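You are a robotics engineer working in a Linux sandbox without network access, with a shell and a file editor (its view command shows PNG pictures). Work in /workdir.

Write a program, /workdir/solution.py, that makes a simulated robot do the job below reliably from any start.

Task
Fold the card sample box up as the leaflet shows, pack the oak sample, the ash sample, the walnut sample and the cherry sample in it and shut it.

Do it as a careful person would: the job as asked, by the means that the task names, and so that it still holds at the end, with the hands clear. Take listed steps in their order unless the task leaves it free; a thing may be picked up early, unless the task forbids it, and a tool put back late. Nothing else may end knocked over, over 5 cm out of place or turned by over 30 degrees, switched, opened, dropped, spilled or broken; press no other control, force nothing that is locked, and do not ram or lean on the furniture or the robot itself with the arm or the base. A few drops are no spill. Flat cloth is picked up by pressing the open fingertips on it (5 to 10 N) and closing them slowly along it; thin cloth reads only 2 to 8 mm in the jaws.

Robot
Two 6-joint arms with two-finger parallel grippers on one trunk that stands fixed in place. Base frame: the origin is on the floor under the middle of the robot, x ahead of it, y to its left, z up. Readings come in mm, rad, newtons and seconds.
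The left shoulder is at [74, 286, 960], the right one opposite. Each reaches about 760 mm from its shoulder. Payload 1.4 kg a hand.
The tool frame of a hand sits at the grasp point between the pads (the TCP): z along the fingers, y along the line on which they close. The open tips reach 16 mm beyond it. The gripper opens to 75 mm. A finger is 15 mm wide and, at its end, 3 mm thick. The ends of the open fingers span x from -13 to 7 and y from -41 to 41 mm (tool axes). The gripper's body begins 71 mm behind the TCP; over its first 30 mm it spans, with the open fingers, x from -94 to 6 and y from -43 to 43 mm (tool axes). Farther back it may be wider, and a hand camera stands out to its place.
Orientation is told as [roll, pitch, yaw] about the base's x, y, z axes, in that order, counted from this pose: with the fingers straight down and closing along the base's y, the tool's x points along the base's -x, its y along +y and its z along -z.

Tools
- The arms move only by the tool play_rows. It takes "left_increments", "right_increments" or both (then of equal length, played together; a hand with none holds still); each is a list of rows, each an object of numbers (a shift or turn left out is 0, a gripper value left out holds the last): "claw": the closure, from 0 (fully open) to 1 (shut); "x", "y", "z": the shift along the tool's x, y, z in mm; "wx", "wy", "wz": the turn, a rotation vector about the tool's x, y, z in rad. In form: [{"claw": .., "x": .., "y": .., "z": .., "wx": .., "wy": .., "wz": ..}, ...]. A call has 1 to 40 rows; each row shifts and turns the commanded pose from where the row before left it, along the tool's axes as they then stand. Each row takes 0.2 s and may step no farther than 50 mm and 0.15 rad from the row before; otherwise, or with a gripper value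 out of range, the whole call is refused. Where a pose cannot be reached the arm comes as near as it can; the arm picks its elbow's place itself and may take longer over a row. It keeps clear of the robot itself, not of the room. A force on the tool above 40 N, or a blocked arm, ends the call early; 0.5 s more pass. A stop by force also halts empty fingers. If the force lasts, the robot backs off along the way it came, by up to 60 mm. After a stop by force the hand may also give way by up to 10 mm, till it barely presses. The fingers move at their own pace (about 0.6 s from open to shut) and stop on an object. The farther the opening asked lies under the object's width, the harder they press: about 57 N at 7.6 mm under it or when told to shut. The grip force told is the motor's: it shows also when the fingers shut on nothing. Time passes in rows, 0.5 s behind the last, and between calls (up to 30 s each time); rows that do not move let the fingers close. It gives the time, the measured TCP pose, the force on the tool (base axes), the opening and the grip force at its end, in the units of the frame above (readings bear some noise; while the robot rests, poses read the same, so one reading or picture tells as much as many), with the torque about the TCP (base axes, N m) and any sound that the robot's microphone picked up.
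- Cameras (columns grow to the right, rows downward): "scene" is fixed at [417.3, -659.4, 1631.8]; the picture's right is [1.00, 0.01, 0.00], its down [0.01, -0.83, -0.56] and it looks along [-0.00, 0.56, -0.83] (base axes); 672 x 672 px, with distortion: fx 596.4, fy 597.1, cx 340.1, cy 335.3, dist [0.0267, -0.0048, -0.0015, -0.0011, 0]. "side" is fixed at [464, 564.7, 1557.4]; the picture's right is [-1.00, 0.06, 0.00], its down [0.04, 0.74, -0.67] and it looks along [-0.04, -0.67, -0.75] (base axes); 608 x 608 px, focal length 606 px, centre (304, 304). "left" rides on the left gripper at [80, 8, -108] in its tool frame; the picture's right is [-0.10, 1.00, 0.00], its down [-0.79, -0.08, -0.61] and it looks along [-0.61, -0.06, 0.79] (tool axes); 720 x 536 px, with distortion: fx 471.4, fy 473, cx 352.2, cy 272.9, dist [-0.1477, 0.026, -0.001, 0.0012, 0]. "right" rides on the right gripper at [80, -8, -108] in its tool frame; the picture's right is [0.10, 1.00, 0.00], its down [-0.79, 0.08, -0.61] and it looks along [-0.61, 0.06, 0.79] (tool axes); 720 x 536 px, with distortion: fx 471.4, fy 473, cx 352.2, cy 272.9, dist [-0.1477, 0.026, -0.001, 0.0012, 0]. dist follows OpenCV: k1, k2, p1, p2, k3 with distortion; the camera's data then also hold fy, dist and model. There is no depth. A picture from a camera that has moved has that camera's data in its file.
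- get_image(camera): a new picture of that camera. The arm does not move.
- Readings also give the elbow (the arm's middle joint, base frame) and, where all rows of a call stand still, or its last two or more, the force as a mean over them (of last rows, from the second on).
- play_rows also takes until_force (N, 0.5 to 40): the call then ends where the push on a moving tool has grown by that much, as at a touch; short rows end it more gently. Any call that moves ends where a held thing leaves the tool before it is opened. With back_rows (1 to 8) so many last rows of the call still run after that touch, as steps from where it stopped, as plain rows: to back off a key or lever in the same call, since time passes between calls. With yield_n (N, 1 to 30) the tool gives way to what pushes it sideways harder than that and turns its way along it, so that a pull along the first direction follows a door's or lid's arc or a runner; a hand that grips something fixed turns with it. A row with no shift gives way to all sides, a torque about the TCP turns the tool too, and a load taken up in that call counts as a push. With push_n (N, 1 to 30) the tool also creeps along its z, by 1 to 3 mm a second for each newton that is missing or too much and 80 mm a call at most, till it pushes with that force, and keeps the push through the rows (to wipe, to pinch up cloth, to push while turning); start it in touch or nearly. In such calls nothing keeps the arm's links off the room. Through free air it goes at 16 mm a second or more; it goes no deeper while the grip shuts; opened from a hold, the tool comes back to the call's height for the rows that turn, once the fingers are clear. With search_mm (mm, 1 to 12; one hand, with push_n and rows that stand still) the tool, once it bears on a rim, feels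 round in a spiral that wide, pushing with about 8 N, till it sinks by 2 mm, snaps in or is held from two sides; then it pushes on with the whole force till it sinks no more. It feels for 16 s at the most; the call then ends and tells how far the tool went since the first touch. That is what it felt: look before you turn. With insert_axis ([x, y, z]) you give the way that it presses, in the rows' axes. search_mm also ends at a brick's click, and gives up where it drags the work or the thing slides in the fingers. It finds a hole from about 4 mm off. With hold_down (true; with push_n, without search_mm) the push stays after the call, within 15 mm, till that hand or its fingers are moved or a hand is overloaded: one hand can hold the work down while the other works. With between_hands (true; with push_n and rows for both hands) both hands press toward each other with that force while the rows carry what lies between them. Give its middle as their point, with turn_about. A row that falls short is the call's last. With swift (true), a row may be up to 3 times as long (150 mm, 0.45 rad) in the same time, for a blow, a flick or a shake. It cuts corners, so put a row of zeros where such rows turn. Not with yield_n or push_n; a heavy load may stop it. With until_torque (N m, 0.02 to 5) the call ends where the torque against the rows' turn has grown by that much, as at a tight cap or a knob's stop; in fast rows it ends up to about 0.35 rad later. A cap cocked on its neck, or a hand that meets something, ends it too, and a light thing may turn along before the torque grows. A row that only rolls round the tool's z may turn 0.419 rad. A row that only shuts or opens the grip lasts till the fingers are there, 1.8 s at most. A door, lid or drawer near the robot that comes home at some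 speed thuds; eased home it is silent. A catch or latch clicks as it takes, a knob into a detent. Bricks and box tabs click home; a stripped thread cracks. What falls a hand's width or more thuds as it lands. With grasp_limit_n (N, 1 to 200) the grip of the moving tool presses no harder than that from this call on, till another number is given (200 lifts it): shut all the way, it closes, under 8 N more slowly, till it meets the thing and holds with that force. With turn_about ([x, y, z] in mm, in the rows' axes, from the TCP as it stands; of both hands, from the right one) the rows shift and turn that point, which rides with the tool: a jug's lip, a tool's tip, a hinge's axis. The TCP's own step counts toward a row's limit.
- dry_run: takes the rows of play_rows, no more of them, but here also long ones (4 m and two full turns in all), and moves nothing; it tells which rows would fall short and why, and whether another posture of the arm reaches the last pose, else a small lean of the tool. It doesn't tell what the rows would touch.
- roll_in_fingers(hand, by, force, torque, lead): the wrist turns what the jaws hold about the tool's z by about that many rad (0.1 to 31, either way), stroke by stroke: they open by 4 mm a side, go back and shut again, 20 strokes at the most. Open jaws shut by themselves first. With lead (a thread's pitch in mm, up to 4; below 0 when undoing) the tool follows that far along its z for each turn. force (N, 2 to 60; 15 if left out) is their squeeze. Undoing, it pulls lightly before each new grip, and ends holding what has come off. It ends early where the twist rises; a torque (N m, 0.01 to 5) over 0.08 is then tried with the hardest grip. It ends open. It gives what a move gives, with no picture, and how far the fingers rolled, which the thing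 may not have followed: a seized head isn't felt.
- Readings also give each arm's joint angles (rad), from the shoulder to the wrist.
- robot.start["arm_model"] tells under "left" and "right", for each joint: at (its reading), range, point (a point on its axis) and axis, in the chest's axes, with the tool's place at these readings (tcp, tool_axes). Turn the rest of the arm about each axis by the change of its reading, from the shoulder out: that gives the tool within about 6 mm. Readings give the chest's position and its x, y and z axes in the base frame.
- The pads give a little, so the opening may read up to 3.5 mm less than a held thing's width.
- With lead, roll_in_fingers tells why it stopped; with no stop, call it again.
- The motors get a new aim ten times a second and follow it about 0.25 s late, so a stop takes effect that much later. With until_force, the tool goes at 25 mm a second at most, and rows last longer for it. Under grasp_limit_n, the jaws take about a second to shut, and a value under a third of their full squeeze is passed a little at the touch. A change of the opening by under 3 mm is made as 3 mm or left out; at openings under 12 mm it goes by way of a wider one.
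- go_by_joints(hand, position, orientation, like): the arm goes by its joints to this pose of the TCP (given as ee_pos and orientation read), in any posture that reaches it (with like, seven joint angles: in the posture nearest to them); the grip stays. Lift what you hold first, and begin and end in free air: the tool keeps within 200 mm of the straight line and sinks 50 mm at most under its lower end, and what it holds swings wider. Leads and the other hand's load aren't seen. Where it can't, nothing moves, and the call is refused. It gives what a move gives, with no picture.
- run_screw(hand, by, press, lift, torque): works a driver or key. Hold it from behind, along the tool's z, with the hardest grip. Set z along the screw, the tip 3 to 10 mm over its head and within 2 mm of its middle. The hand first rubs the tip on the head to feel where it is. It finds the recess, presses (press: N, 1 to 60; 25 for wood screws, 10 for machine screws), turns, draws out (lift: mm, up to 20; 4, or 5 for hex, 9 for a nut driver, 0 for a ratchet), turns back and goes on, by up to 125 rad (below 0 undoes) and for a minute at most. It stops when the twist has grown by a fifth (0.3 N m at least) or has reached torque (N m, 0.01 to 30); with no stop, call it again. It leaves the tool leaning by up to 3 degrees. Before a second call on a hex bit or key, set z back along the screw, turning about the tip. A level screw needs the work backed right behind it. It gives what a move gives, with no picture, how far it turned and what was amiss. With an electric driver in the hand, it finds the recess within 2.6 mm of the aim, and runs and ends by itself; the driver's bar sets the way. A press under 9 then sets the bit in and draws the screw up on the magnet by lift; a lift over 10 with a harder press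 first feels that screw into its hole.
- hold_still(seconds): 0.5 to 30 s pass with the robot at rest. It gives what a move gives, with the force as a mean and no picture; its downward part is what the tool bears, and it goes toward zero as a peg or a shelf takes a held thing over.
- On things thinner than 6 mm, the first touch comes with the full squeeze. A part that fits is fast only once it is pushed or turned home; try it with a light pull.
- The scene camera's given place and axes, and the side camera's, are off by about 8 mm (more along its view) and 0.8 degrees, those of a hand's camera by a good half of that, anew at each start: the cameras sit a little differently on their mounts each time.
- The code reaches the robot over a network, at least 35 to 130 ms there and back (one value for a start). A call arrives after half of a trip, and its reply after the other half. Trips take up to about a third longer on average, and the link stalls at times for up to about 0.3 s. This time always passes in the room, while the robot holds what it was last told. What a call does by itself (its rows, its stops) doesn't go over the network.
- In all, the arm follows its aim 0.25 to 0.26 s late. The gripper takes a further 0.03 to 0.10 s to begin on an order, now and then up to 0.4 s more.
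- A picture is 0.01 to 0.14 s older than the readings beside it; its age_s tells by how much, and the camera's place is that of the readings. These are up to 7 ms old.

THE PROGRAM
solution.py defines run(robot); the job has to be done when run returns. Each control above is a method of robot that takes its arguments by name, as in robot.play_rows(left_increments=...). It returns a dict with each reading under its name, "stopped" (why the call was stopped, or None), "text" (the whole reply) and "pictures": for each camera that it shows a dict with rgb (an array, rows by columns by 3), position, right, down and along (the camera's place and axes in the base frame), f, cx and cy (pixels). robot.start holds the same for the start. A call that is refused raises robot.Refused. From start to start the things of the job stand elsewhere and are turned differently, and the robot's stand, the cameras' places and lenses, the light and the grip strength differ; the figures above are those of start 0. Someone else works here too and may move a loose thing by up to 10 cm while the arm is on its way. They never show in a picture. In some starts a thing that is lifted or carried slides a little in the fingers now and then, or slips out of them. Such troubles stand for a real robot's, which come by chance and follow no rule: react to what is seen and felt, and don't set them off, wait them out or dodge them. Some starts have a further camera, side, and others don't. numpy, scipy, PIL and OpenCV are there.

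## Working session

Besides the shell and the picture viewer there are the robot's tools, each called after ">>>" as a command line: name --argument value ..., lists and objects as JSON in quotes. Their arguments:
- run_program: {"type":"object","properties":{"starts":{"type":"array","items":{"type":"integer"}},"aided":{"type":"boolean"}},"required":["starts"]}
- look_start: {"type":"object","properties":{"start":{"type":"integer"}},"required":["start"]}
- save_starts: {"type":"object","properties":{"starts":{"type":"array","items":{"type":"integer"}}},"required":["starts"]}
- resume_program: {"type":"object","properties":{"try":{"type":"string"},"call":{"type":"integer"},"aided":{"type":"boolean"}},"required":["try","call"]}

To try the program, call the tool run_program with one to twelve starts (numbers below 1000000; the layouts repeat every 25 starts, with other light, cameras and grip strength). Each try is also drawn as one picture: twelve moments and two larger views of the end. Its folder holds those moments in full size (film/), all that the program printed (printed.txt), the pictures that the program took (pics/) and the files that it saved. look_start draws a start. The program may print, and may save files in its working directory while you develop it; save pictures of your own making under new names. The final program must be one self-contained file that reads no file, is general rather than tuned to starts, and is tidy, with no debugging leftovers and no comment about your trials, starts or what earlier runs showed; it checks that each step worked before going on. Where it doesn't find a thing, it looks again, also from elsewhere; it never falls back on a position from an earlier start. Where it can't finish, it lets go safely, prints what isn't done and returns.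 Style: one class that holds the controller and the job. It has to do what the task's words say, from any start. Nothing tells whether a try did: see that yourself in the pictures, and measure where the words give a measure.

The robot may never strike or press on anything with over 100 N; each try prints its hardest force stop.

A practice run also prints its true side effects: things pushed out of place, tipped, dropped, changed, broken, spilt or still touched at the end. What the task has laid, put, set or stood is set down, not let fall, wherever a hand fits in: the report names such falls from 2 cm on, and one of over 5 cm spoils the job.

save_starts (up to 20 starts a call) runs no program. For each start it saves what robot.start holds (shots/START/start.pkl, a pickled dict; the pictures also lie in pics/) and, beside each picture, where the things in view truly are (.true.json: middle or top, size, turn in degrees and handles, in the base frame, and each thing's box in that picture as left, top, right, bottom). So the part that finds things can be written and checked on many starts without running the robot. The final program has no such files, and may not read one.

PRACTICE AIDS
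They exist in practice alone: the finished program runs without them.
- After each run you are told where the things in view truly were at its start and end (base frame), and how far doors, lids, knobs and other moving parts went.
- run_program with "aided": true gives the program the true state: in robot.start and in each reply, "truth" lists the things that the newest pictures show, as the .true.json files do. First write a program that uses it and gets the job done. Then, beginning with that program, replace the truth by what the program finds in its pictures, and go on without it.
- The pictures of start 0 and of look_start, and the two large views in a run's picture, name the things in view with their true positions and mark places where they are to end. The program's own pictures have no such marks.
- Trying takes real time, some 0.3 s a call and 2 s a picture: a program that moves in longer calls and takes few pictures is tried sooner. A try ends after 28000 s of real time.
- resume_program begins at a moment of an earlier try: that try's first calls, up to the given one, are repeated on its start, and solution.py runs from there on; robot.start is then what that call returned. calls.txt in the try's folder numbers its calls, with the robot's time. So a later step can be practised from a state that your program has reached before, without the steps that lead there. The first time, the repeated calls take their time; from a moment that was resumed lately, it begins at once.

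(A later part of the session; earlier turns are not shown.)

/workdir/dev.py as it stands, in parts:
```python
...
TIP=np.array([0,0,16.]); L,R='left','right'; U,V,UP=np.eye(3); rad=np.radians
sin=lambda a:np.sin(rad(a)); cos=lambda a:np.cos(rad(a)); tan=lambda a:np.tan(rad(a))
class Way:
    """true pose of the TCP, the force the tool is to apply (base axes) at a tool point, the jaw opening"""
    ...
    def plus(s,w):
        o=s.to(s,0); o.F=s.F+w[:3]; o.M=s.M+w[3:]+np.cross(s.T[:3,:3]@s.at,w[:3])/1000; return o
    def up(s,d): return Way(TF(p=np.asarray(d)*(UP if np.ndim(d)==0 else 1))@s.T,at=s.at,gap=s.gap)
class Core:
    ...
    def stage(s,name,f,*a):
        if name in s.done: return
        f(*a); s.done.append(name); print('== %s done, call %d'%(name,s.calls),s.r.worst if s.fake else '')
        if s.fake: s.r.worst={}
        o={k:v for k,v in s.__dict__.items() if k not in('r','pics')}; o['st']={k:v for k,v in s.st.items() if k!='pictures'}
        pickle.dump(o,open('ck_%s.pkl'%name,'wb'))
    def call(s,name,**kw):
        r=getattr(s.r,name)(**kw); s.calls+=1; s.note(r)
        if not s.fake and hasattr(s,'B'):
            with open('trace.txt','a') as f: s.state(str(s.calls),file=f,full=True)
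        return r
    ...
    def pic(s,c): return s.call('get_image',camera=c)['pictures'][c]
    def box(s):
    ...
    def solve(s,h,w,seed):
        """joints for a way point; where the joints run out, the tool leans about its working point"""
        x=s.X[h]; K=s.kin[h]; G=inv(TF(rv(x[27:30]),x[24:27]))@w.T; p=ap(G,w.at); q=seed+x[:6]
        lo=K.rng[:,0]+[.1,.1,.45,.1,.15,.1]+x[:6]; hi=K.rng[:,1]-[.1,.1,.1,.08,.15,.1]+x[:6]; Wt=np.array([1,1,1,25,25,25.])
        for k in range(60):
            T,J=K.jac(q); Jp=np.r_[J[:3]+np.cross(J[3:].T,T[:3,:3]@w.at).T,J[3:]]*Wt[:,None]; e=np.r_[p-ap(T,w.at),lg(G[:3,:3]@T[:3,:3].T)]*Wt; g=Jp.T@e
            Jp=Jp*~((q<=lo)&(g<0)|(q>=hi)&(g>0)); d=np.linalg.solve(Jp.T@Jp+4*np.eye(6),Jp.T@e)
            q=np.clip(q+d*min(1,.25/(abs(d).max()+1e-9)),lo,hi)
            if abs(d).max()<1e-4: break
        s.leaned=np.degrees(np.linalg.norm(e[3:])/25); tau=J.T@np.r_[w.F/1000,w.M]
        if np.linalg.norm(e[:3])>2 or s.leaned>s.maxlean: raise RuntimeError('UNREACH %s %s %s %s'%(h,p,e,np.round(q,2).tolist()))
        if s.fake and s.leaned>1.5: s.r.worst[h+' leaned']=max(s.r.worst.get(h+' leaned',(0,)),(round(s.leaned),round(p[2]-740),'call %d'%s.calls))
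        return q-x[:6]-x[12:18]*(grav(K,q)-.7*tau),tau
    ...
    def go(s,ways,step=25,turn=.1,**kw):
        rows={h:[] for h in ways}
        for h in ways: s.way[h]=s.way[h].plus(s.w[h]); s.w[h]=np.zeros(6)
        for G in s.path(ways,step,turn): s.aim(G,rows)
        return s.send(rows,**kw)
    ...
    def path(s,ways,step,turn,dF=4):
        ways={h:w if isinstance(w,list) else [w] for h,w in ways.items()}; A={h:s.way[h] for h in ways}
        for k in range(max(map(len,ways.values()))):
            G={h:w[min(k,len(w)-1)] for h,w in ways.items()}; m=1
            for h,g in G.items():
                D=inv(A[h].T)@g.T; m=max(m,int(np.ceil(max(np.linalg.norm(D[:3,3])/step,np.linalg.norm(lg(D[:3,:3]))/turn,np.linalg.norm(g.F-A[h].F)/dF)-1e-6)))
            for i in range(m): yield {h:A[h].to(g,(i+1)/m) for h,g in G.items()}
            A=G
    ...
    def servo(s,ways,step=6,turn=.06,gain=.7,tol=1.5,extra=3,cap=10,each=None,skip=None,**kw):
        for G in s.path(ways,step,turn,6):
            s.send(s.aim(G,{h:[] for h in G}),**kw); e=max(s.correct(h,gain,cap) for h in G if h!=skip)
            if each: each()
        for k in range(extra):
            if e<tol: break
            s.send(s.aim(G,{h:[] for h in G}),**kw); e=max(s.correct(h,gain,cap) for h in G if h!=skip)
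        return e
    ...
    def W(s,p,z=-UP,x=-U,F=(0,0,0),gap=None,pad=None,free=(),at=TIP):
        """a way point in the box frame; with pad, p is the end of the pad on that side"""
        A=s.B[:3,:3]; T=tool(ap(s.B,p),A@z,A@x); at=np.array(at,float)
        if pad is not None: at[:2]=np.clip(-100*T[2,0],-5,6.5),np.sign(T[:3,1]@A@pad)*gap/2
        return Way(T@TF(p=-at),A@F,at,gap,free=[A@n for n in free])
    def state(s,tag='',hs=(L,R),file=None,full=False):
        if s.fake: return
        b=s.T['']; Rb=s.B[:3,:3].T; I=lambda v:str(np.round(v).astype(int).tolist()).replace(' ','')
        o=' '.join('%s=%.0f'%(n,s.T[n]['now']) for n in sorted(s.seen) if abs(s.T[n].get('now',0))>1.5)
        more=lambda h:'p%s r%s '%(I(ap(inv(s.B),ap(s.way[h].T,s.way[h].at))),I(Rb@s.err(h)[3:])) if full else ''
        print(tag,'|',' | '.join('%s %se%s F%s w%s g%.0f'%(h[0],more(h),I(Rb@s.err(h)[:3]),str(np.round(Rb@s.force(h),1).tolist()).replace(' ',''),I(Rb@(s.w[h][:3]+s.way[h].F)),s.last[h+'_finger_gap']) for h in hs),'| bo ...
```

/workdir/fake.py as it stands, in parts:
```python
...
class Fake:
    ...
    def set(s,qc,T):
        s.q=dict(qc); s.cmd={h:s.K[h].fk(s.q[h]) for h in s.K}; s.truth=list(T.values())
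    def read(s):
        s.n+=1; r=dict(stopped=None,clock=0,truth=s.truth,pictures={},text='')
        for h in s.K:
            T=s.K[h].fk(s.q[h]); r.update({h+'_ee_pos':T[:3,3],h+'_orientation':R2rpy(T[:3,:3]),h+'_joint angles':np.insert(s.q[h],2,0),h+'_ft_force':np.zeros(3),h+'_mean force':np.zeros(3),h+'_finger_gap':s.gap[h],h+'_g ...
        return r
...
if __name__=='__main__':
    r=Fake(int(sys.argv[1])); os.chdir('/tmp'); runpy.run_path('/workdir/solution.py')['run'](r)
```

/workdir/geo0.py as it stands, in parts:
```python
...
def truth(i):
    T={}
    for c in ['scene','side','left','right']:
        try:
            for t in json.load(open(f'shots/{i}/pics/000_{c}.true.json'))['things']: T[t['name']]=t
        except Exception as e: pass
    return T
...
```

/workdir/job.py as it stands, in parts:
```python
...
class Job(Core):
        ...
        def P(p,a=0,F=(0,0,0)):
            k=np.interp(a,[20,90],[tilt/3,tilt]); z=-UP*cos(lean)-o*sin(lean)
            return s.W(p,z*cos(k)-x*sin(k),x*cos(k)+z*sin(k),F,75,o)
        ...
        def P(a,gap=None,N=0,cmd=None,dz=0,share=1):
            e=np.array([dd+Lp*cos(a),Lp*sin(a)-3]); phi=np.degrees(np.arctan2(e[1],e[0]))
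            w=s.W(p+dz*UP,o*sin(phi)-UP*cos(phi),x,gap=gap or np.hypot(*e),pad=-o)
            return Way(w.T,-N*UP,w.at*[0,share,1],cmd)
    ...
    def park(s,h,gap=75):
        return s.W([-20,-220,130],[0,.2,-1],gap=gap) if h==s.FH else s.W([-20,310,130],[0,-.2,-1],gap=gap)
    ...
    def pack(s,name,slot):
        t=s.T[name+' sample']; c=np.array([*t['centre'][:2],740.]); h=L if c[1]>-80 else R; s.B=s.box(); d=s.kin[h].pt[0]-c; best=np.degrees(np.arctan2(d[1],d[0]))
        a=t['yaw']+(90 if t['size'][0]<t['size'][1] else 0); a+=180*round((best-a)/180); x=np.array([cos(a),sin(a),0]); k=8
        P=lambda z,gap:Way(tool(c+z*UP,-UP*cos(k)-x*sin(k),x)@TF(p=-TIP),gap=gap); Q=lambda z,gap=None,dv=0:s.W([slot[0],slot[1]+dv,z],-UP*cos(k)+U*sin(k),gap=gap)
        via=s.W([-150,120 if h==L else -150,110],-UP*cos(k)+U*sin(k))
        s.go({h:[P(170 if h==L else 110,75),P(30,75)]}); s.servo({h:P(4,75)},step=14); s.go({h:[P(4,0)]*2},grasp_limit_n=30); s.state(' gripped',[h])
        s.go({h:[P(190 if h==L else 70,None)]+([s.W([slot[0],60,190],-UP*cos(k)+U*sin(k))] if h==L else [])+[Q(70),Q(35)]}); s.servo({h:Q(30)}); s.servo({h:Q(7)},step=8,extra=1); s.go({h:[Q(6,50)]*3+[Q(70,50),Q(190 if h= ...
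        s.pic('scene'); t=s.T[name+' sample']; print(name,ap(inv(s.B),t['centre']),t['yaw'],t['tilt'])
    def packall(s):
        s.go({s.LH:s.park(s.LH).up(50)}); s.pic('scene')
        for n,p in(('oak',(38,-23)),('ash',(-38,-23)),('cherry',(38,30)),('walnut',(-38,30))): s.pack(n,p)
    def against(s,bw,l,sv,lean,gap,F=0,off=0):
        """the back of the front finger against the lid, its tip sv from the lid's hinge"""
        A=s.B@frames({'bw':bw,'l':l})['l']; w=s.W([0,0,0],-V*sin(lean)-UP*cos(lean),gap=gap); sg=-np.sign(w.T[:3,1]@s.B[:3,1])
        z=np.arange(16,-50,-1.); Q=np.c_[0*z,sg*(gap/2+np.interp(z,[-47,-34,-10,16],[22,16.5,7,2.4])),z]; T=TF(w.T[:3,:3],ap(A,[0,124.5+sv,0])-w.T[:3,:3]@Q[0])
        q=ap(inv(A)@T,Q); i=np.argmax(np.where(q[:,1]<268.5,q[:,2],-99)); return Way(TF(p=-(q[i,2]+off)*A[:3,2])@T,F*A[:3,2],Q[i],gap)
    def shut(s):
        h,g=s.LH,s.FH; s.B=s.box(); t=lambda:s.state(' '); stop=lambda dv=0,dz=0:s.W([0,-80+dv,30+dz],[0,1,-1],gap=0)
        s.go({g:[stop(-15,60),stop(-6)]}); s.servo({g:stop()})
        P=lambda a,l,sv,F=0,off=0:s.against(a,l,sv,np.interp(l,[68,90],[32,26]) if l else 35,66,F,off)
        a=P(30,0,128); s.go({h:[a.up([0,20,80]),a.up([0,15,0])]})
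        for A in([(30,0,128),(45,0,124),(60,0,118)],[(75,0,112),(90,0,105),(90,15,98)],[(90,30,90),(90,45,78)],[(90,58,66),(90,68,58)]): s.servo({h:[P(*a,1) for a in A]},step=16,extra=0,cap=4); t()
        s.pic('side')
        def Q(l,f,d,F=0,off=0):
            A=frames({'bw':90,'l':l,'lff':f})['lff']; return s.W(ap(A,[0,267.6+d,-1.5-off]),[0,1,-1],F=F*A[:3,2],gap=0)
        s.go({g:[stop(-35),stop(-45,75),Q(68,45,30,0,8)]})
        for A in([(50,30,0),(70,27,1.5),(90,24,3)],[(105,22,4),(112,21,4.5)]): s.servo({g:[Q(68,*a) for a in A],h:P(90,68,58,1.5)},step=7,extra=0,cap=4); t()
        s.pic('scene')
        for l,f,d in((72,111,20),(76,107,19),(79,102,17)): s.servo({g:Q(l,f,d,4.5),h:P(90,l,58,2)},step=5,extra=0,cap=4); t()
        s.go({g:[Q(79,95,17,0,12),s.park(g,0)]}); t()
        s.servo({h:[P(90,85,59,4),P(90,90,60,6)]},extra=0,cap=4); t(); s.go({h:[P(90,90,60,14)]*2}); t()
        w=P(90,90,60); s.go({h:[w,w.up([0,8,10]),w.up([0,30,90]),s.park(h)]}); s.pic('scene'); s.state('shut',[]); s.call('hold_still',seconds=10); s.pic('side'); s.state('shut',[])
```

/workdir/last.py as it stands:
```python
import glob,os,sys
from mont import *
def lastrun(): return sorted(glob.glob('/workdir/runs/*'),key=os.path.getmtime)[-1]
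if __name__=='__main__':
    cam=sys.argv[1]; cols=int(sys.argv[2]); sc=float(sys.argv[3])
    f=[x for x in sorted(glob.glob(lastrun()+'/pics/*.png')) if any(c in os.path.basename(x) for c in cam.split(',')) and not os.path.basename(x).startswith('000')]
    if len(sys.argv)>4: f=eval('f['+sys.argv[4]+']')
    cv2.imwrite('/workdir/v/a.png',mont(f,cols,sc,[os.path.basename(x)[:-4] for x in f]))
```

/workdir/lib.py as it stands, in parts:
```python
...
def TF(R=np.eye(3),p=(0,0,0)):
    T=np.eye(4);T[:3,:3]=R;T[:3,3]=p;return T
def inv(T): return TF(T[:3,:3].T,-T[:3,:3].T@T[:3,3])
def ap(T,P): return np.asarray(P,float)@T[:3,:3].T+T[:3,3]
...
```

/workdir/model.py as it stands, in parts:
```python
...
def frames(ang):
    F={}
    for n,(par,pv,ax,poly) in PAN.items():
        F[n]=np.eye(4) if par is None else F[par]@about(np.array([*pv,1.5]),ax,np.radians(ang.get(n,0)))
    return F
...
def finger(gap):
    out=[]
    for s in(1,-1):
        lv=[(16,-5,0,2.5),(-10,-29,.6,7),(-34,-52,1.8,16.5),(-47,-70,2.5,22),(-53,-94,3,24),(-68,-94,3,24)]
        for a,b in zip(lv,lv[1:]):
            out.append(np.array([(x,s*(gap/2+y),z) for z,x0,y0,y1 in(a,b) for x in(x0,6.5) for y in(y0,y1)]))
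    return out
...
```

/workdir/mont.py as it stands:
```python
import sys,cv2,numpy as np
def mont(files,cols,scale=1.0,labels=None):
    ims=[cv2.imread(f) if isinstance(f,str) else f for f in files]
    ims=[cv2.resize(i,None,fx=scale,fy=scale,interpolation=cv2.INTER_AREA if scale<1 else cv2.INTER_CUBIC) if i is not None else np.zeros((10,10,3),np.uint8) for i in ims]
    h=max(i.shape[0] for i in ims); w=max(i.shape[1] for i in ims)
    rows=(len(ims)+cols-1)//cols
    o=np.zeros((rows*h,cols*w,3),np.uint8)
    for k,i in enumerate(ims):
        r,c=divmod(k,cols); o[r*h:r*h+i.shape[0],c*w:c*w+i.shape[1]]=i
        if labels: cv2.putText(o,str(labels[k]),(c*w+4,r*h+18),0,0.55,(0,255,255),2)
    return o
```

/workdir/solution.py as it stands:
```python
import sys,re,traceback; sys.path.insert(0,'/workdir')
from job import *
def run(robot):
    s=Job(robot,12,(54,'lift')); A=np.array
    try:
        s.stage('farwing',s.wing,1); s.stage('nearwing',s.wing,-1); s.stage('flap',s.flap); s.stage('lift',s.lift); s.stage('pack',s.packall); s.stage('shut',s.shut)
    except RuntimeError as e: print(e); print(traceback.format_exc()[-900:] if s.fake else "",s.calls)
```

```bash
cd /workdir && python3 - <<'E'
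s=open('job.py').read()
a=s.index("        via=s.W([-150,120")
b=s.index("        s.pic('scene'); t=s.T[name+' sample']")
s=s[:a]+'''        via=[s.W([-140,v,115],-UP*cos(k)+U*sin(k)) for v in(280,160,40)] if h==L else []
        s.go({h:[P(130,75),P(30,75)]}); s.servo({h:P(4,75)},step=14); s.go({h:[P(4,0)]*2},grasp_limit_n=30); s.state(' gripped',[h])
        s.go({h:[P(120 if h==L else 70,None)]+via+[Q(70),Q(35)]}); s.servo({h:Q(30)}); s.servo({h:Q(7)},step=8,extra=1); s.state(' down',[h]); s.go({h:[Q(6,50)]*3+[Q(70,50)]+(via[::-1] or [Q(100,50),s.park(h)])},grasp_limit_n=200)
'''+s[b:]
s=s.replace("s.go({s.LH:s.park(s.LH).up(50)}); s.pic('scene')\n        for n,p","s.go({s.LH:s.W([-140,300,130],[.14,0,-1],gap=75)}); s.pic('scene')\n        for n,p")
s=s.replace("a=P(30,0,128); s.go({h:[a.up([0,20,80]),a.up([0,15,0])]})","a=P(30,0,128); s.go({h:[s.W([-140,370,150],[.1,-.3,-1],gap=66),a.up([0,90,80]),a.up([0,70,0]),a.up([0,15,0])]})")
open('job.py','w').write(s)
E
python3 fake.py 12; python3 -c "
import geo0
T=geo0.truth(12)
for n,t in T.items():
    if 'sample' in n and 'card' not in n: print(n,t['centre'],t['yaw'])"
```

```text
resume at call 570
oak [  57.6 -296.4    8. ] -169.0 0
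ash [ -42.3 -292.2    8. ] 130.0 0
UNREACH left [427.  -75.8 809.6] [ 32.  -30.9  41.3  -2.9  -3.   -0. ] [0.77, 1.23, 0.47, 1.31, 1.66, 0.82]
] or [Q(100,50),s.park(h)])},grasp_limit_n=200)
    ~~~~^^^^^^^^^^^^^^^^^^^^^^^^^^^^^^^^^^^^^^^^^^^^^^^^^^^^^
  File "/workdir/dev.py", line 109, in go
    for G in s.path(ways,step,turn): s.aim(G,rows)
                                     ~~~~~^^^^^^^^
  File "/workdir/dev.py", line 128, in aim
    K=s.kin[h]; q,tau=s.solve(h,w.plus(s.w[h]),s.qd[h]); s.fr[h]=np.clip(s.fr[h]+(q-s.qd[h])/.003,-1,1); s.qd[h]=q; s.way[h]=w
                      ~~~~~~~^^^^^^^^^^^^^^^^^^^^^^^^^^
  File "/workdir/dev.py", line 79, in solve
    if np.linalg.norm(e[:3])>2 or s.leaned>s.maxlean: raise RuntimeError('UNREACH %s %s %s %s'%(h,p,e,np.round(q,2).tolist()))
                                                      ^^^^^^^^^^^^^^^^^^^^^^^^^^^^^^^^^^^^^^^^^^^^^^^^^^^^^^^^^^^^^^^^^^^^^^^^
RuntimeError: UNREACH left [427.  -75.8 809.6] [ 32.  -30.9  41.3  -2.9  -3.   -0. ] [0.77, 1.23, 0.47, 1.31, 1.66, 0.82]
 598
oak sample [467.0, -399.0, 748.0] -169.0
ash sample [367.0, -400.0, 748.0] 130.0
walnut sample [411.0, 349.0, 748.0] 45.0
cherry sample [485.0, 234.0, 748.0] 20.0
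```

```bash
cd /workdir && python3 - <<'E'
s=open('dev.py').read()
a=s.index("            Jp=Jp*~((q<=lo)")
b=s.index("            q=np.clip(q+d*min(1,.25")
s=s[:a]+'''            on=np.ones(6,bool)
            for _ in range(3):
                A=Jp*on; d=np.linalg.solve(A.T@A+4*np.eye(6),A.T@e); out=(q<=lo)&(d<0)|(q>=hi)&(d>0)
                if not out.any(): break
                on&=~out
'''+s[b:]
open('dev.py','w').write(s)
s=open('job.py').read()
s=s.replace("x=np.array([cos(a),sin(a),0]); k=8","x=np.array([cos(a),sin(a),0]); k=8 if h==R else 18")
open('job.py','w').write(s)
E
python3 fake.py 12
```

```text
resume at call 570
oak [  57.6 -296.4    8. ] -169.0 0
ash [ -42.3 -292.2    8. ] 130.0 0
cherry [108.7 334.8   8. ] 20.0 0
walnut [ 40.8 453.5   8. ] 45.0 0
== pack done, call 617 {}
== shut done, call 669 {}
```

>>> resume_program --try "054_start12" --call 570 --aided true

```text
start 12: the program ran to its end; ended at 882 s after 121 calls; force stops 0; side effects: ash sample was let fall 3 cm into its place; picture: runs/055_start12/film.png
truly, at the start (base frame, mm): card sample box middle [445.0, -132.0, 741.0], turned 14.0 degrees; oak sample middle [467.0, -399.0, 748.0], turned -169.0 degrees; card sample box inside top [445.0, -130.0, 743.0], turned 14.0 degrees; ash sample middle [367.0, -400.0, 748.0], turned 130.0 degrees; walnut sample middle [411.0, 349.0, 748.0], turned 45.0 degrees; cherry sample middle [485.0, 234.0, 748.0], turned 20.0 degrees; card sample box left side middle [333.0, -160.0, 741.0], turned to 0.0 degrees (shut 90.0, open 0.0); card sample box left front ear middle [358.0, -259.0, 741.0], turned to -0.0 degrees (shut 90.0, open 0.0); card sample box front wall middle [470.0, -229.0, 741.0], turned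 to -0.0 degrees (shut 90.0, open 0.0); card sample box left lid wing middle [294.0, 36.0, 741.0], turned to 0.0 degrees (shut 90.0, open 0.0); card sample box left back ear middle [308.0, -63.0, 741.0], turned to 0.0 degrees (shut 90.0, open 0.0); card sample box wall top middle [477.0, -256.0, 741.0], turned to -0.0 degrees (shut 90.0, open 0.0); card sample box inner wall middle [483.0, -282.0, 741.0], turned to 0.0 degrees (shut 90.0, open 0.0); card sample box lid middle [397.0, 59.0, 741.0], turned to 0.0 degrees (shut 90.0, open 0.0); card sample box back wall middle [420.0, -34.0, 741.0], turned to -0.0 degrees (shut 90.0, open 0.0); card sample box lid flap middle [374.0, 147.0, 741.0], turned to 0.0 degrees (shut 90.0, open 0.0)
truly, at the end (base frame, mm): card sample box middle [397.0, -111.0, 741.0], turned 3.0 degrees; oak sample middle [439.0, -137.0, 751.0], turned -85.0 degrees; card sample box inside top [396.0, -109.0, 743.0], turned 3.0 degrees; ash sample middle [363.0, -398.0, 748.0], turned 136.0 degrees; walnut sample middle [358.0, -79.0, 751.0], turned 90.0 degrees; cherry sample middle [432.0, -80.0, 751.0], turned 93.0 degrees; card sample box wall top middle [400.0, -185.0, 790.0], turned to 89.3 degrees (shut 90.0, open 0.0); card sample box front wall middle [400.0, -188.0, 766.0], turned to 89.4 degrees (shut 90.0, open 0.0); card sample box lid middle [392.0, -20.0, 849.0], turned to 51.1 degrees (shut 90.0, open 0.0); card sample box left lid wing middle [307.0, -42.0, 848.0], turned to 92.3 degrees (shut 90.0, open 0.0); card sample box left side middle [305.0, -115.0, 766.0], turned to 89.1 degrees (shut 90.0, open 0.0); card sample box back wall middle [392.0, -19.0, 760.0], turned to 51.3 degrees (shut 90.0, open 0.0); card sample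 box lid flap middle [394.0, -51.0, 930.0], turned to 42.4 degrees (shut 90.0, open 0.0); card sample box right lid wing middle [478.0, -35.0, 848.0], turned to 96.1 degrees (shut 90.0, open 0.0); card sample box right side middle [488.0, -107.0, 766.0], turned to 89.1 degrees (shut 90.0, open 0.0); card sample box left back ear middle [328.0, -39.0, 766.0], turned to 86.4 degrees (shut 90.0, open 0.0)
truly, parts that move: card sample box left side turns from 90 (shut) to 0 (open) degrees: 0 at the start, 0 to 89.3 on the way, 89.1 at the end; card sample box left front ear turns from 90 (shut) to 0 (open) degrees: -0 at the start, -0 to -0 on the way, -0 at the end; card sample box front wall turns from 90 (shut) to 0 (open) degrees: -0 at the start, -0 to 89.4 on the way, 89.4 at the end; card sample box left lid wing turns from 90 (shut) to 0 (open) degrees: 0 at the start, 0 to 92.6 on the way, 92.3 at the end; card sample box left back ear turns from 90 (shut) to 0 (open) degrees: 0 at the start, 0 to 90.1 on the way, 86.4 at the end; card sample box wall top turns from 90 (shut) to 0 (open) degrees: -0 at the start, -0 to 89.4 on the way, 89.3 at the end; card sample box inner wall turns from 90 (shut) to 0 (open) degrees: 0 at the start, 0 to 89.8 on the way, 89.8 at the end; card sample box lid turns from 90 (shut) to 0 (open) degrees: 0 at the start, 0 to 88.2 on the way, 51.1 at the end
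.9] w[0,0,0] g45 | box [0,0,1] 3  fw=89 iw=90 lbe=84 lff=51 llw=92 ls=89 rlw=97 rs=89 wt=89
 down | l e[1,-2,8] F[1.9,-2.0,-10.9] w[0,0,-2] g43 | box [0,0,1] 3  bw=35 fw=89 iw=90 lbe=84 llw=92 ls=89 rbe=84 rs=89 wt=89
walnut [-36.1  35.2  11. ] 90.0 0
== pack done, call 637 
  | l e[0,-1,0] F[0.6,3.0,4.2] w[0,2,2] g66 | r e[0,1,0] F[-0.1,-0.8,1.5] w[0,-2,2] g0 | box [0,1,1] 2  bw=58 fw=89 iw=90 l=4 lff=51 llw=92 ls=89 rlw=97 rs=89 wt=89
  | l e[-1,1,-1] F[0.3,0.5,1.3] w[0,2,2] g66 | r e[0,1,0] F[-0.1,-0.8,1.5] w[0,-2,2] g0 | box [0,1,1] 2  bw=90 fw=89 iw=90 l=14 lff=51 llw=92 ls=89 rlw=97 rs=89 wt=89
  | l e[1,-3,3] F[0.6,-0.5,-0.3] w[0,2,1] g66 | r e[1,1,0] F[-0.1,-0.8,1.5] w[0,-2,2] g0 | box [0,1,1] 2  bw=90 fw=89 iw=90 l=44 lbe=90 lff=51 llw=92 rbe=90 rlw=97 wt=89
  | l e[0,-1,2] F[0.4,1.5,-0.3] w[0,3,0] g66 | r e[1,1,0] F[-0.1,-0.8,1.5] w[0,-2,2] g0 | box [0,1,1] 2  bw=90 fw=89 iw=90 l=66 lbe=90 lff=51 llw=92 rbe=90 rlw=96 wt=89
  | l e[-1,3,-4] F[0.2,0.6,1.0] w[0,2,2] g66 | r e[0,0,0] F[0.2,2.8,-0.5] w[0,1,1] g0 | box [0,1,1] 2  bw=87 fw=89 iw=90 l=76 lbe=89 lff=63 llw=92 rbe=89 rlw=96 wt=89
  | l e[-2,4,-3] F[0.5,-0.5,1.3] w[0,1,2] g66 | r e[-1,2,3] F[0.8,4.2,-0.4] w[0,2,1] g0 | box [1,6,1] 2  bw=86 fw=89 iw=90 l=78 lbe=89 lff=64 llw=92 rbe=89 rlw=96 wt=89
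  | l e[-2,4,-3] F[0.5,-1.8,0.1] w[0,0,1] g66 | r e[0,4,3] F[0.5,1.2,-0.4] w[0,2,0] g0 | box [1,8,1] 2  bw=86 fw=89 iw=90 l=81 lbe=89 lff=64 llw=92 rbe=89 rlw=96 wt=89
  | l e[-1,3,-2] F[0.7,-2.7,0.1] w[0,-1,1] g66 | r e[0,2,1] F[0.4,-0.2,-0.4] w[0,1,0] g0 | box [1,7,1] 2  bw=88 fw=89 iw=90 l=83 lbe=90 lff=60 llw=92 rbe=90 rlw=96 wt=89
  | l e[-1,2,-1] F[0.8,-2.8,0.6] w[1,-2,1] g66 | r e[0,1,1] F[0.4,0.1,-1.0] w[0,1,0] g0 | box [1,7,1] 2  bw=90 fw=89 iw=90 l=83 lbe=90 lff=55 llw=92 rbe=90 rlw=96 wt=89
  | l e[0,-4,2] F[0.8,-1.3,1.5] w[1,-2,1] g66 | r e[-1,2,0] F[0.6,-1.7,4.4] w[0,0,0] g0 | box [2,0,1] 2  bw=90 iw=90 l=78 lbe=90 llw=92 ls=89 rbe=90 rlw=96 rs=89 wt=89
  | l e[2,-5,5] F[0.5,-0.0,-3.1] w[0,1,-3] g66 | r e[-1,2,0] F[0.5,-1.7,4.3] w[0,0,0] g0 | box [3,-4,1] 2  bw=90 iw=90 l=85 lbe=90 llw=92 ls=89 rbe=90 rlw=96 rs=89 wt=89
  | l e[1,-6,4] F[0.4,-0.3,-15.6] w[0,0,-14] g67 | r e[-1,2,0] F[0.5,-1.7,4.2] w[0,0,0] g0 | box [3,-4,1] 2  bw=89 iw=90 l=88 lbe=90 llw=92 ls=89 rbe=90 rlw=96 rs=89 wt=89
shut |  | box [3,-5,1] 3  bw=51 fw=89 iw=90 l=51 lff=42 llw=92 ls=89 rlw=96 rs=89 wt=89
shut |  | box [3,-5,1] 3  bw=51 fw=89 iw=90 l=51 lff=42 llw=92 ls=89 rlw=96 rs=89 wt=89
== shut done, call 691
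```

```bash
cd /workdir && head -c 2200 runs/055_start12/printed.txt; ls runs/055_start12/pics | grep png; python3 last.py side,scene 3 0.75 '-6:'
```

```text
 gripped | r e[0,-2,1] F[0.1,-0.1,-2.7] w[0,0,0] g51 | box [0,0,1] 3  bw=35 fw=89 iw=90 lbe=84 lff=51 llw=92 rlw=97 rs=89 wt=89
 down | r e[1,1,4] F[0.2,0.3,-4.7] w[0,0,-2] g43 | box [0,0,1] 3  bw=35 fw=89 iw=90 lbe=84 lff=51 llw=92 ls=89 rbe=84 rs=89 wt=89
oak [ 41.1 -22.7  11. ] -87.0 0
 gripped | r e[-1,-3,-2] F[-0.2,-0.2,-1.0] w[0,0,0] g44 | box [0,0,1] 3  bw=35 fw=89 iw=90 lbe=84 lff=51 llw=92 ls=89 rlw=97 wt=89
  ( stopped in row 4 (right hand): the held thing left the tool; )
 down | r e[0,-1,-1] F[0.1,0.1,-1.7] w[0,0,2] g0 | box [0,0,1] 3  bw=35 fw=89 iw=90 lbe=84 lff=51 llw=92 ls=89 rbe=84 rs=89 wt=89
ash [ -45.5 -289.7    8. ] 136.0 0
 gripped | l e[-1,0,-1] F[0.2,-0.7,-1.8] w[0,0,0] g45 | box [0,0,1] 3  bw=35 fw=89 iw=90 lff=51 llw=92 ls=89 rbe=84 rlw=97 wt=89
 down | l e[1,-1,1] F[1.3,-1.4,-7.1] w[0,0,2] g43 | box [0,0,1] 3  bw=35 fw=89 iw=90 lbe=84 ls=89 rbe=84 rlw=97 rs=89 wt=89
cherry [36.8 29.6 11. ] 93.0 0
 gripped | l e[-4,0,0] F[0.6,-0.7,-1.9] w[0,0,0] g45 | box [0,0,1] 3  fw=89 iw=90 lbe=84 lff=51 llw=92 ls=89 rlw=97 rs=89 wt=89
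 down | l e[1,-2,8] F[1.9,-2.0,-10.9] w[0,0,-2] g43 | box [0,0,1] 3  bw=35 fw=89 iw=90 lbe=84 llw=92 ls=89 rbe=84 rs=89 wt=89
walnut [-36.1  35.2  11. ] 90.0 0
== pack done, call 637 
  | l e[0,-1,0] F[0.6,3.0,4.2] w[0,2,2] g66 | r e[0,1,0] F[-0.1,-0.8,1.5] w[0,-2,2] g0 | box [0,1,1] 2  bw=58 fw=89 iw=90 l=4 lff=51 llw=92 ls=89 rlw=97 rs=89 wt=89
  | l e[-1,1,-1] F[0.3,0.5,1.3] w[0,2,2] g66 | r e[0,1,0] F[-0.1,-0.8,1.5] w[0,-2,2] g0 | box [0,1,1] 2  bw=90 fw=89 iw=90 l=14 lff=51 llw=92 ls=89 rlw=97 rs=89 wt=89
  | l e[1,-3,3] F[0.6,-0.5,-0.3] w[0,2,1] g66 | r e[1,1,0] F[-0.1,-0.8,1.5] w[0,-2,2] g0 | box [0,1,1] 2  bw=90 fw=89 iw=90 l=44 lbe=90 lff=51 llw=92 rbe=90 rlw=97 wt=89
  | l e[0,-1,2] F[0.4,1.5,-0.3] w[0,3,0] g66 | r e[1,1,0] F[-0.1,-0.8,1.5] w[0,-2,2] g0 | box [0,1,1] 2  bw=90 fw=89 iw=90 l=66 lbe=90 lff=51 llw=92 rbe=90 rlw=96 wt=89
  | l e[-1,3,-4] F[0.2,0.6,1.0] w[0,2,2] g66 | r e[0,0,0] F[0.2,2.8,-0.5] w[0,1,1] g0 | box [0,1,1] 2  bw=87 fw=89 iw=90 l=76 lbe=89 lff=63 llw=92 rbe=89 rlw=96 wt=89
  | l e[-2,4,-3] F[0.5,-0.5,1.3] w[0,1,2] g66 | r e[-1,2,3] F[0.8,4.2,-0.4] w[0,2,1] g0 | box [1,6,1] 2  bw=86 fw630_scene.png
632_scene.png
647_scene.png
665_scene.png
681_scene.png
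697_scene.png
727_side.png
737_scene.png
749_scene.png
751_side.png
```

View /workdir/v/a.png

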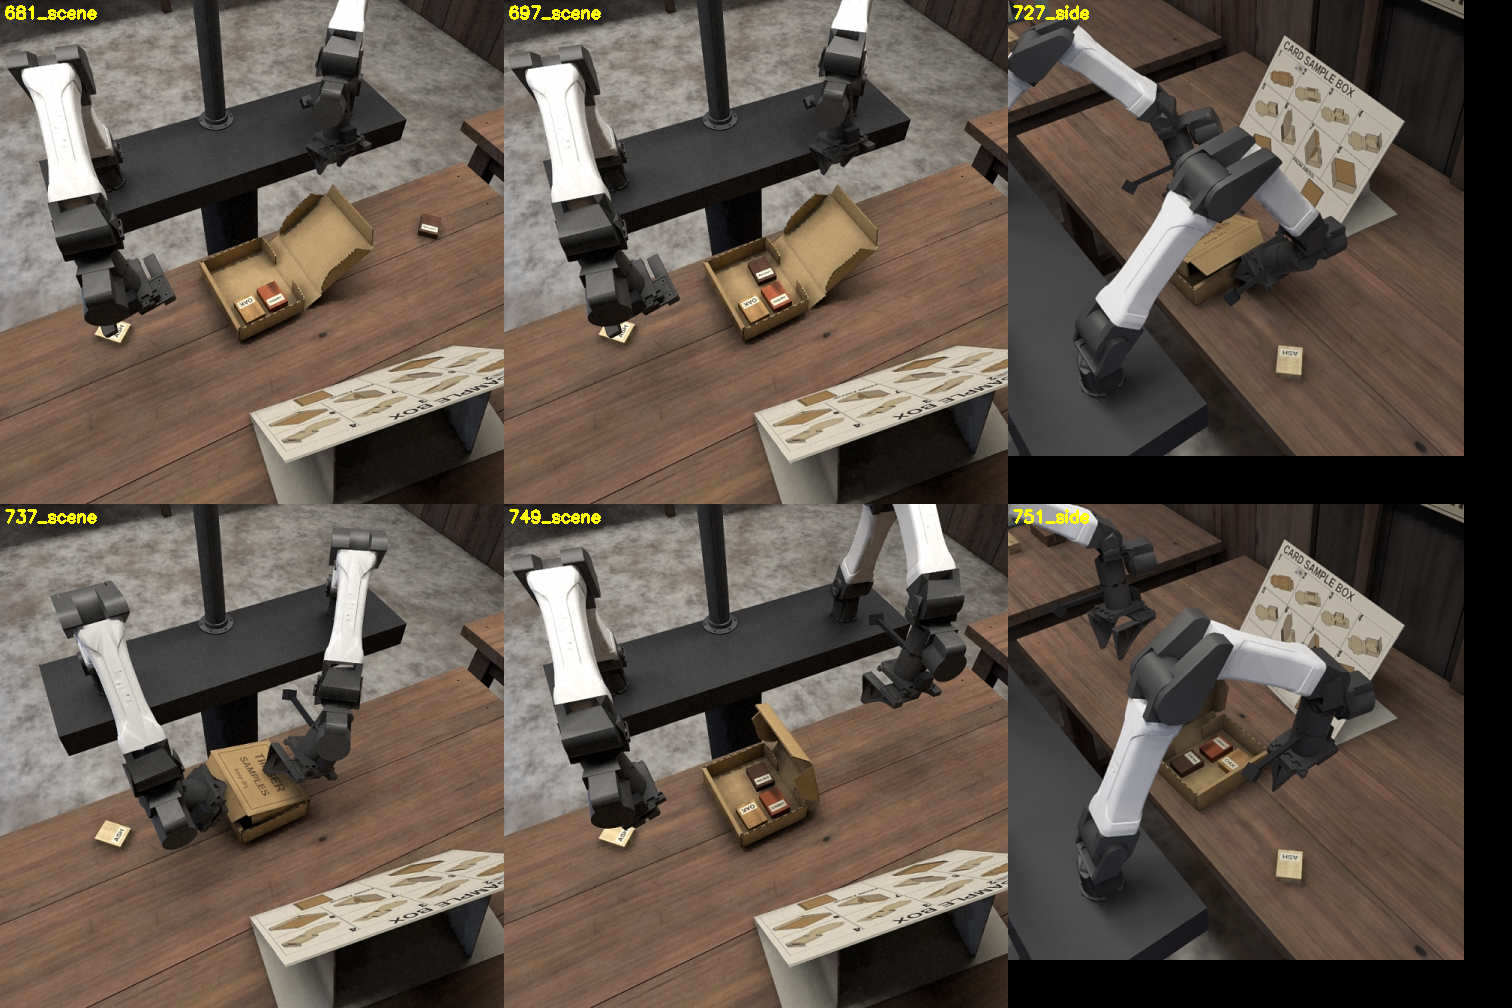

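```bash
cd /workdir
python3 - <<'E'
s=open('job.py').read()
a=s.index("    def shut(s):")
s=s[:a]+'''    def lower(s):
        h,g=s.LH,s.FH; s.B=s.box(); t=lambda:s.state(' '); stop=lambda dv=0,dz=0:s.W([0,-80+dv,30+dz],[0,1,-1],gap=0)
        s.go({g:[stop(-15,60),stop(-6)]}); s.servo({g:stop()})
        P=s.lidway; a=P(30,0,128); s.go({h:[s.W([-140,370,150],[.1,-.3,-1],gap=66),a.up([0,90,80]),a.up([0,70,0]),a.up([0,15,0])]})
        for A in([(30,0,128),(45,0,124),(60,0,118)],[(75,0,112),(90,0,105),(90,15,98)],[(90,30,90),(90,45,78)],[(90,58,66),(90,68,58)]): s.servo({h:[P(*a,1) for a in A]},step=16,extra=0,cap=4)
        t()
    def lidway(s,a,l,sv,F=0,off=0,back=0):
        w=s.against(a,l,sv,np.interp(l,[68,90],[32,26]) if l else 35,66,F,off); return w.plus(np.r_[-back*s.B[:3,1],0,0,0])
    def backway(s,p,lean,deep,F=(0,0,0)):
        """the shut fingers, their back toward the lid, with the point `deep` from the tip at p"""
        w=s.W(p,V*sin(lean)-UP*cos(lean),gap=0); at=np.array([0,np.sign(w.T[:3,1]@s.B[:3,1])*np.interp(deep,[0,26,50],[2.4,7,16.5]),16-deep])
        return Way(w.T@TF(p=TIP-at),s.B[:3,:3]@F,at,0)
    def tuck(s):
        h,g=s.LH,s.FH; t=lambda:s.state(' '); P=s.lidway; E=lambda l,f:ap(frames({'bw':90,'l':l,'lff':f})['lff'],[0,308.3,0])
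        Q=lambda l,f,F,deep=11,dv=0:s.backway(E(l,f)+dv*V,np.interp(f,[70,110],[6,24]),deep,F*(V-UP*np.interp(f,[50,90],[.35,0])))
        s.go({g:[s.W([0,-125,35],[0,1,-1],gap=0),Q(68,50,0,11,-30),Q(68,50,0,11,-12)]}); s.servo({g:Q(68,50,0,11,-7)}); t()
        for A in([(50,1),(60,2)],[(72,2.5),(85,3)],[(100,3),(112,3)]): s.servo({g:[Q(68,*a) for a in A],h:[P(90,68,58,1.5,0,a[1]) for a in A]},step=5,extra=0,cap=4); t()
        s.pic('scene')
        for l,N in((72,5),(76,7),(80,8)): s.servo({g:s.backway(np.array([0,-57,51.]),28,0,3*V),h:P(90,l,58,N,0,3)},step=3,extra=0,cap=4); t()
        s.go({g:[s.backway(np.array([0,-70,60.]),30,0),s.backway(np.array([0,-100,75.]),30,0),s.park(g,0)],h:P(90,80,58,5)}); t()
    def shut(s):
        h,g=s.LH,s.FH; t=lambda:s.state(' '); P=s.lidway
        s.servo({h:[P(90,85,59,7),P(90,90,60,10)]},extra=0,cap=4); t(); s.go({h:[P(90,90,60,18)]*2}); t()
        w=P(90,90,60); s.go({h:[w,w.up([0,8,10]),w.up([0,30,90]),s.park(h)]}); s.pic('scene'); s.state('shut',[]); s.call('hold_still',seconds=10); s.pic('side'); s.state('shut',[])
'''
open('job.py','w').write(s)
open('solution.py','w').write('''import sys,re,traceback; sys.path.insert(0,'/workdir')
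from job import *
def run(robot):
    s=Job(robot,12,(55,'pack')); A=np.array
    try:
        s.stage('lower',s.lower); s.stage('tuck',s.tuck); s.stage('shut',s.shut)
    except RuntimeError as e: print(e); print(traceback.format_exc()[-900:] if s.fake else "",s.calls)
''')
E
python3 fake.py 12
```

```text
resume at call 637
== lower done, call 664 {}
== tuck done, call 687 {}
== shut done, call 694 {}
```

>>> resume_program --try "055_start12" --call 637 --aided true

```text
start 12: the program crashed; ended at 806 s after 0 calls; force stops 0; side effects: none; picture: runs/056_start12/film.png
truly, at the start (base frame, mm): card sample box middle [445.0, -132.0, 741.0], turned 14.0 degrees; oak sample middle [467.0, -399.0, 748.0], turned -169.0 degrees; card sample box inside top [445.0, -130.0, 743.0], turned 14.0 degrees; ash sample middle [367.0, -400.0, 748.0], turned 130.0 degrees; walnut sample middle [411.0, 349.0, 748.0], turned 45.0 degrees; cherry sample middle [485.0, 234.0, 748.0], turned 20.0 degrees; card sample box left side middle [333.0, -160.0, 741.0], turned to 0.0 degrees (shut 90.0, open 0.0); card sample box left front ear middle [358.0, -259.0, 741.0], turned to -0.0 degrees (shut 90.0, open 0.0); card sample box front wall middle [470.0, -229.0, 741.0], turned to -0.0 degrees (shut 90.0, open 0.0); card sample box left lid wing middle [294.0, 36.0, 741.0], turned to 0.0 degrees (shut 90.0, open 0.0); card sample box left back ear middle [308.0, -63.0, 741.0], turned to 0.0 degrees (shut 90.0, open 0.0); card sample box wall top middle [477.0, -256.0, 741.0], turned to -0.0 degrees (shut 90.0, open 0.0); card sample box inner wall middle [483.0, -282.0, 741.0], turned to 0.0 degrees (shut 90.0, open 0.0); card sample box lid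 middle [397.0, 59.0, 741.0], turned to 0.0 degrees (shut 90.0, open 0.0); card sample box back wall middle [420.0, -34.0, 741.0], turned to -0.0 degrees (shut 90.0, open 0.0); card sample box lid flap middle [374.0, 147.0, 741.0], turned to 0.0 degrees (shut 90.0, open 0.0)
truly, at the end (base frame, mm): card sample box middle [466.0, -56.0, 741.0], turned 53.0 degrees; oak sample middle [509.0, -47.0, 751.0], turned -37.0 degrees; card sample box inside top [465.0, -55.0, 743.0], turned 53.0 degrees; ash sample middle [445.0, -13.0, 751.0], turned 125.0 degrees; walnut sample middle [411.0, 349.0, 748.0], turned 45.0 degrees; cherry sample middle [488.0, 235.0, 748.0], turned 20.0 degrees; card sample box right back ear middle [440.0, 49.0, 766.0], turned to 64.0 degrees (shut 90.0, open 0.0); card sample box lid flap middle [255.0, 105.0, 815.0], turned to 50.8 degrees (shut 90.0, open 0.0); card sample box right side middle [522.0, 17.0, 766.0], turned to 88.7 degrees (shut 90.0, open 0.0); card sample box back wall middle [386.0, 5.0, 745.0], turned to 8.1 degrees (shut 90.0, open 0.0); card sample box left lid wing middle [264.0, -10.0, 791.0], turned to 92.4 degrees (shut 90.0, open 0.0); card sample box lid middle [314.0, 60.0, 772.0], turned to 11.6 degrees (shut 90.0, open 0.0); card sample box left back ear middle [366.0, -61.0, 766.0], turned to 82.2 degrees (shut 90.0, open 0.0); card sample box right front ear middle [562.0, -51.0, 766.0], turned to 89.9 degrees (shut 90.0, open 0.0); card sample box inner wall middle [522.0, -98.0, 767.0], turned to 95.8 degrees (shut 90.0, open 0.0); card sample box right lid wing middle [368.0, 126.0, 790.0], turned to 96.5 degrees (shut 90.0, open 0.0)
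truly, parts that move: card sample box left side turns from 90 (shut) to 0 (open) degrees: 0 at the start, 0 to 89.1 on the way, 89.1 at the end; card sample box left front ear turns from 90 (shut) to 0 (open) degrees: -0 at the start, -0 to -0 on the way, -0 at the end; card sample box front wall turns from 90 (shut) to 0 (open) degrees: -0 at the start, -0 to 89.4 on the way, 89.4 at the end; card sample box left lid wing turns from 90 (shut) to 0 (open) degrees: 0 at the start, 0 to 92.5 on the way, 92.4 at the end; card sample box left back ear turns from 90 (shut) to 0 (open) degrees: 0 at the start, 0 to 84.3 on the way, 82.2 at the end; card sample box wall top turns from 90 (shut) to 0 (open) degrees: -0 at the start, -0 to 89.3 on the way, 83.3 at the end; card sample box inner wall turns from 90 (shut) to 0 (open) degrees: 0 at the start, 0 to 95.8 on the way, 95.8 at the end; card sample box lid turns from 90 (shut) to 0 (open) degrees: 0 at the start, -7.2 to 30.4 on the way, 11.6 at the end
Traceback (most recent call last):
  File "solution.py", line 4, in run
    s=Job(robot,12,(55,'pack')); A=np.array
  File "/workdir/dev.py", line 22, in __init__
    elif 'left_ee_pos' in robot.start: assert np.allclose(robot.start['left_ee_pos'],s.last['left_ee_pos'],atol=3),'wrong checkpoint'
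                                              ~~~~~~~~~~~^^^^^^^^^^^^^^^^^^^^^^^^^^^^^^^^^^^^^^^^^^^^^^^^^^^^^^^^^
AssertionError: wrong checkpoint
```

```bash
cd /workdir && python3 - <<'E'
s=open('job.py').read()
s=s.replace("s.go({h:[P(4,0)]*2},grasp_limit_n=30); s.state(' gripped',[h])","s.go({h:[P(4,0)]*5},grasp_limit_n=200)")
s=s.replace("s.servo({h:Q(7)},step=8,extra=1); s.state(' down',[h]);","s.servo({h:Q(7)},step=8,extra=1);")
s=s.replace("('walnut',(-38,30))): s.pack(n,p)","""('walnut',(-38,30))):
            for k in range(3):
                s.pack(n,p)
                if s.fake or abs(ap(inv(s.B),s.T[n+' sample']['centre'])[1])<70: break""")
open('job.py','w').write(s)
s=open('solution.py').read()
s=s.replace("(55,'pack')","(54,'lift')").replace("s.stage('lower'","s.stage('pack',s.packall); s.stage('lower'")
open('solution.py','w').write(s)
E
python3 fake.py 12 | tail -4
```

```text
== pack done, call 617 {}
== lower done, call 644 {}
== tuck done, call 667 {}
== shut done, call 674 {}
```

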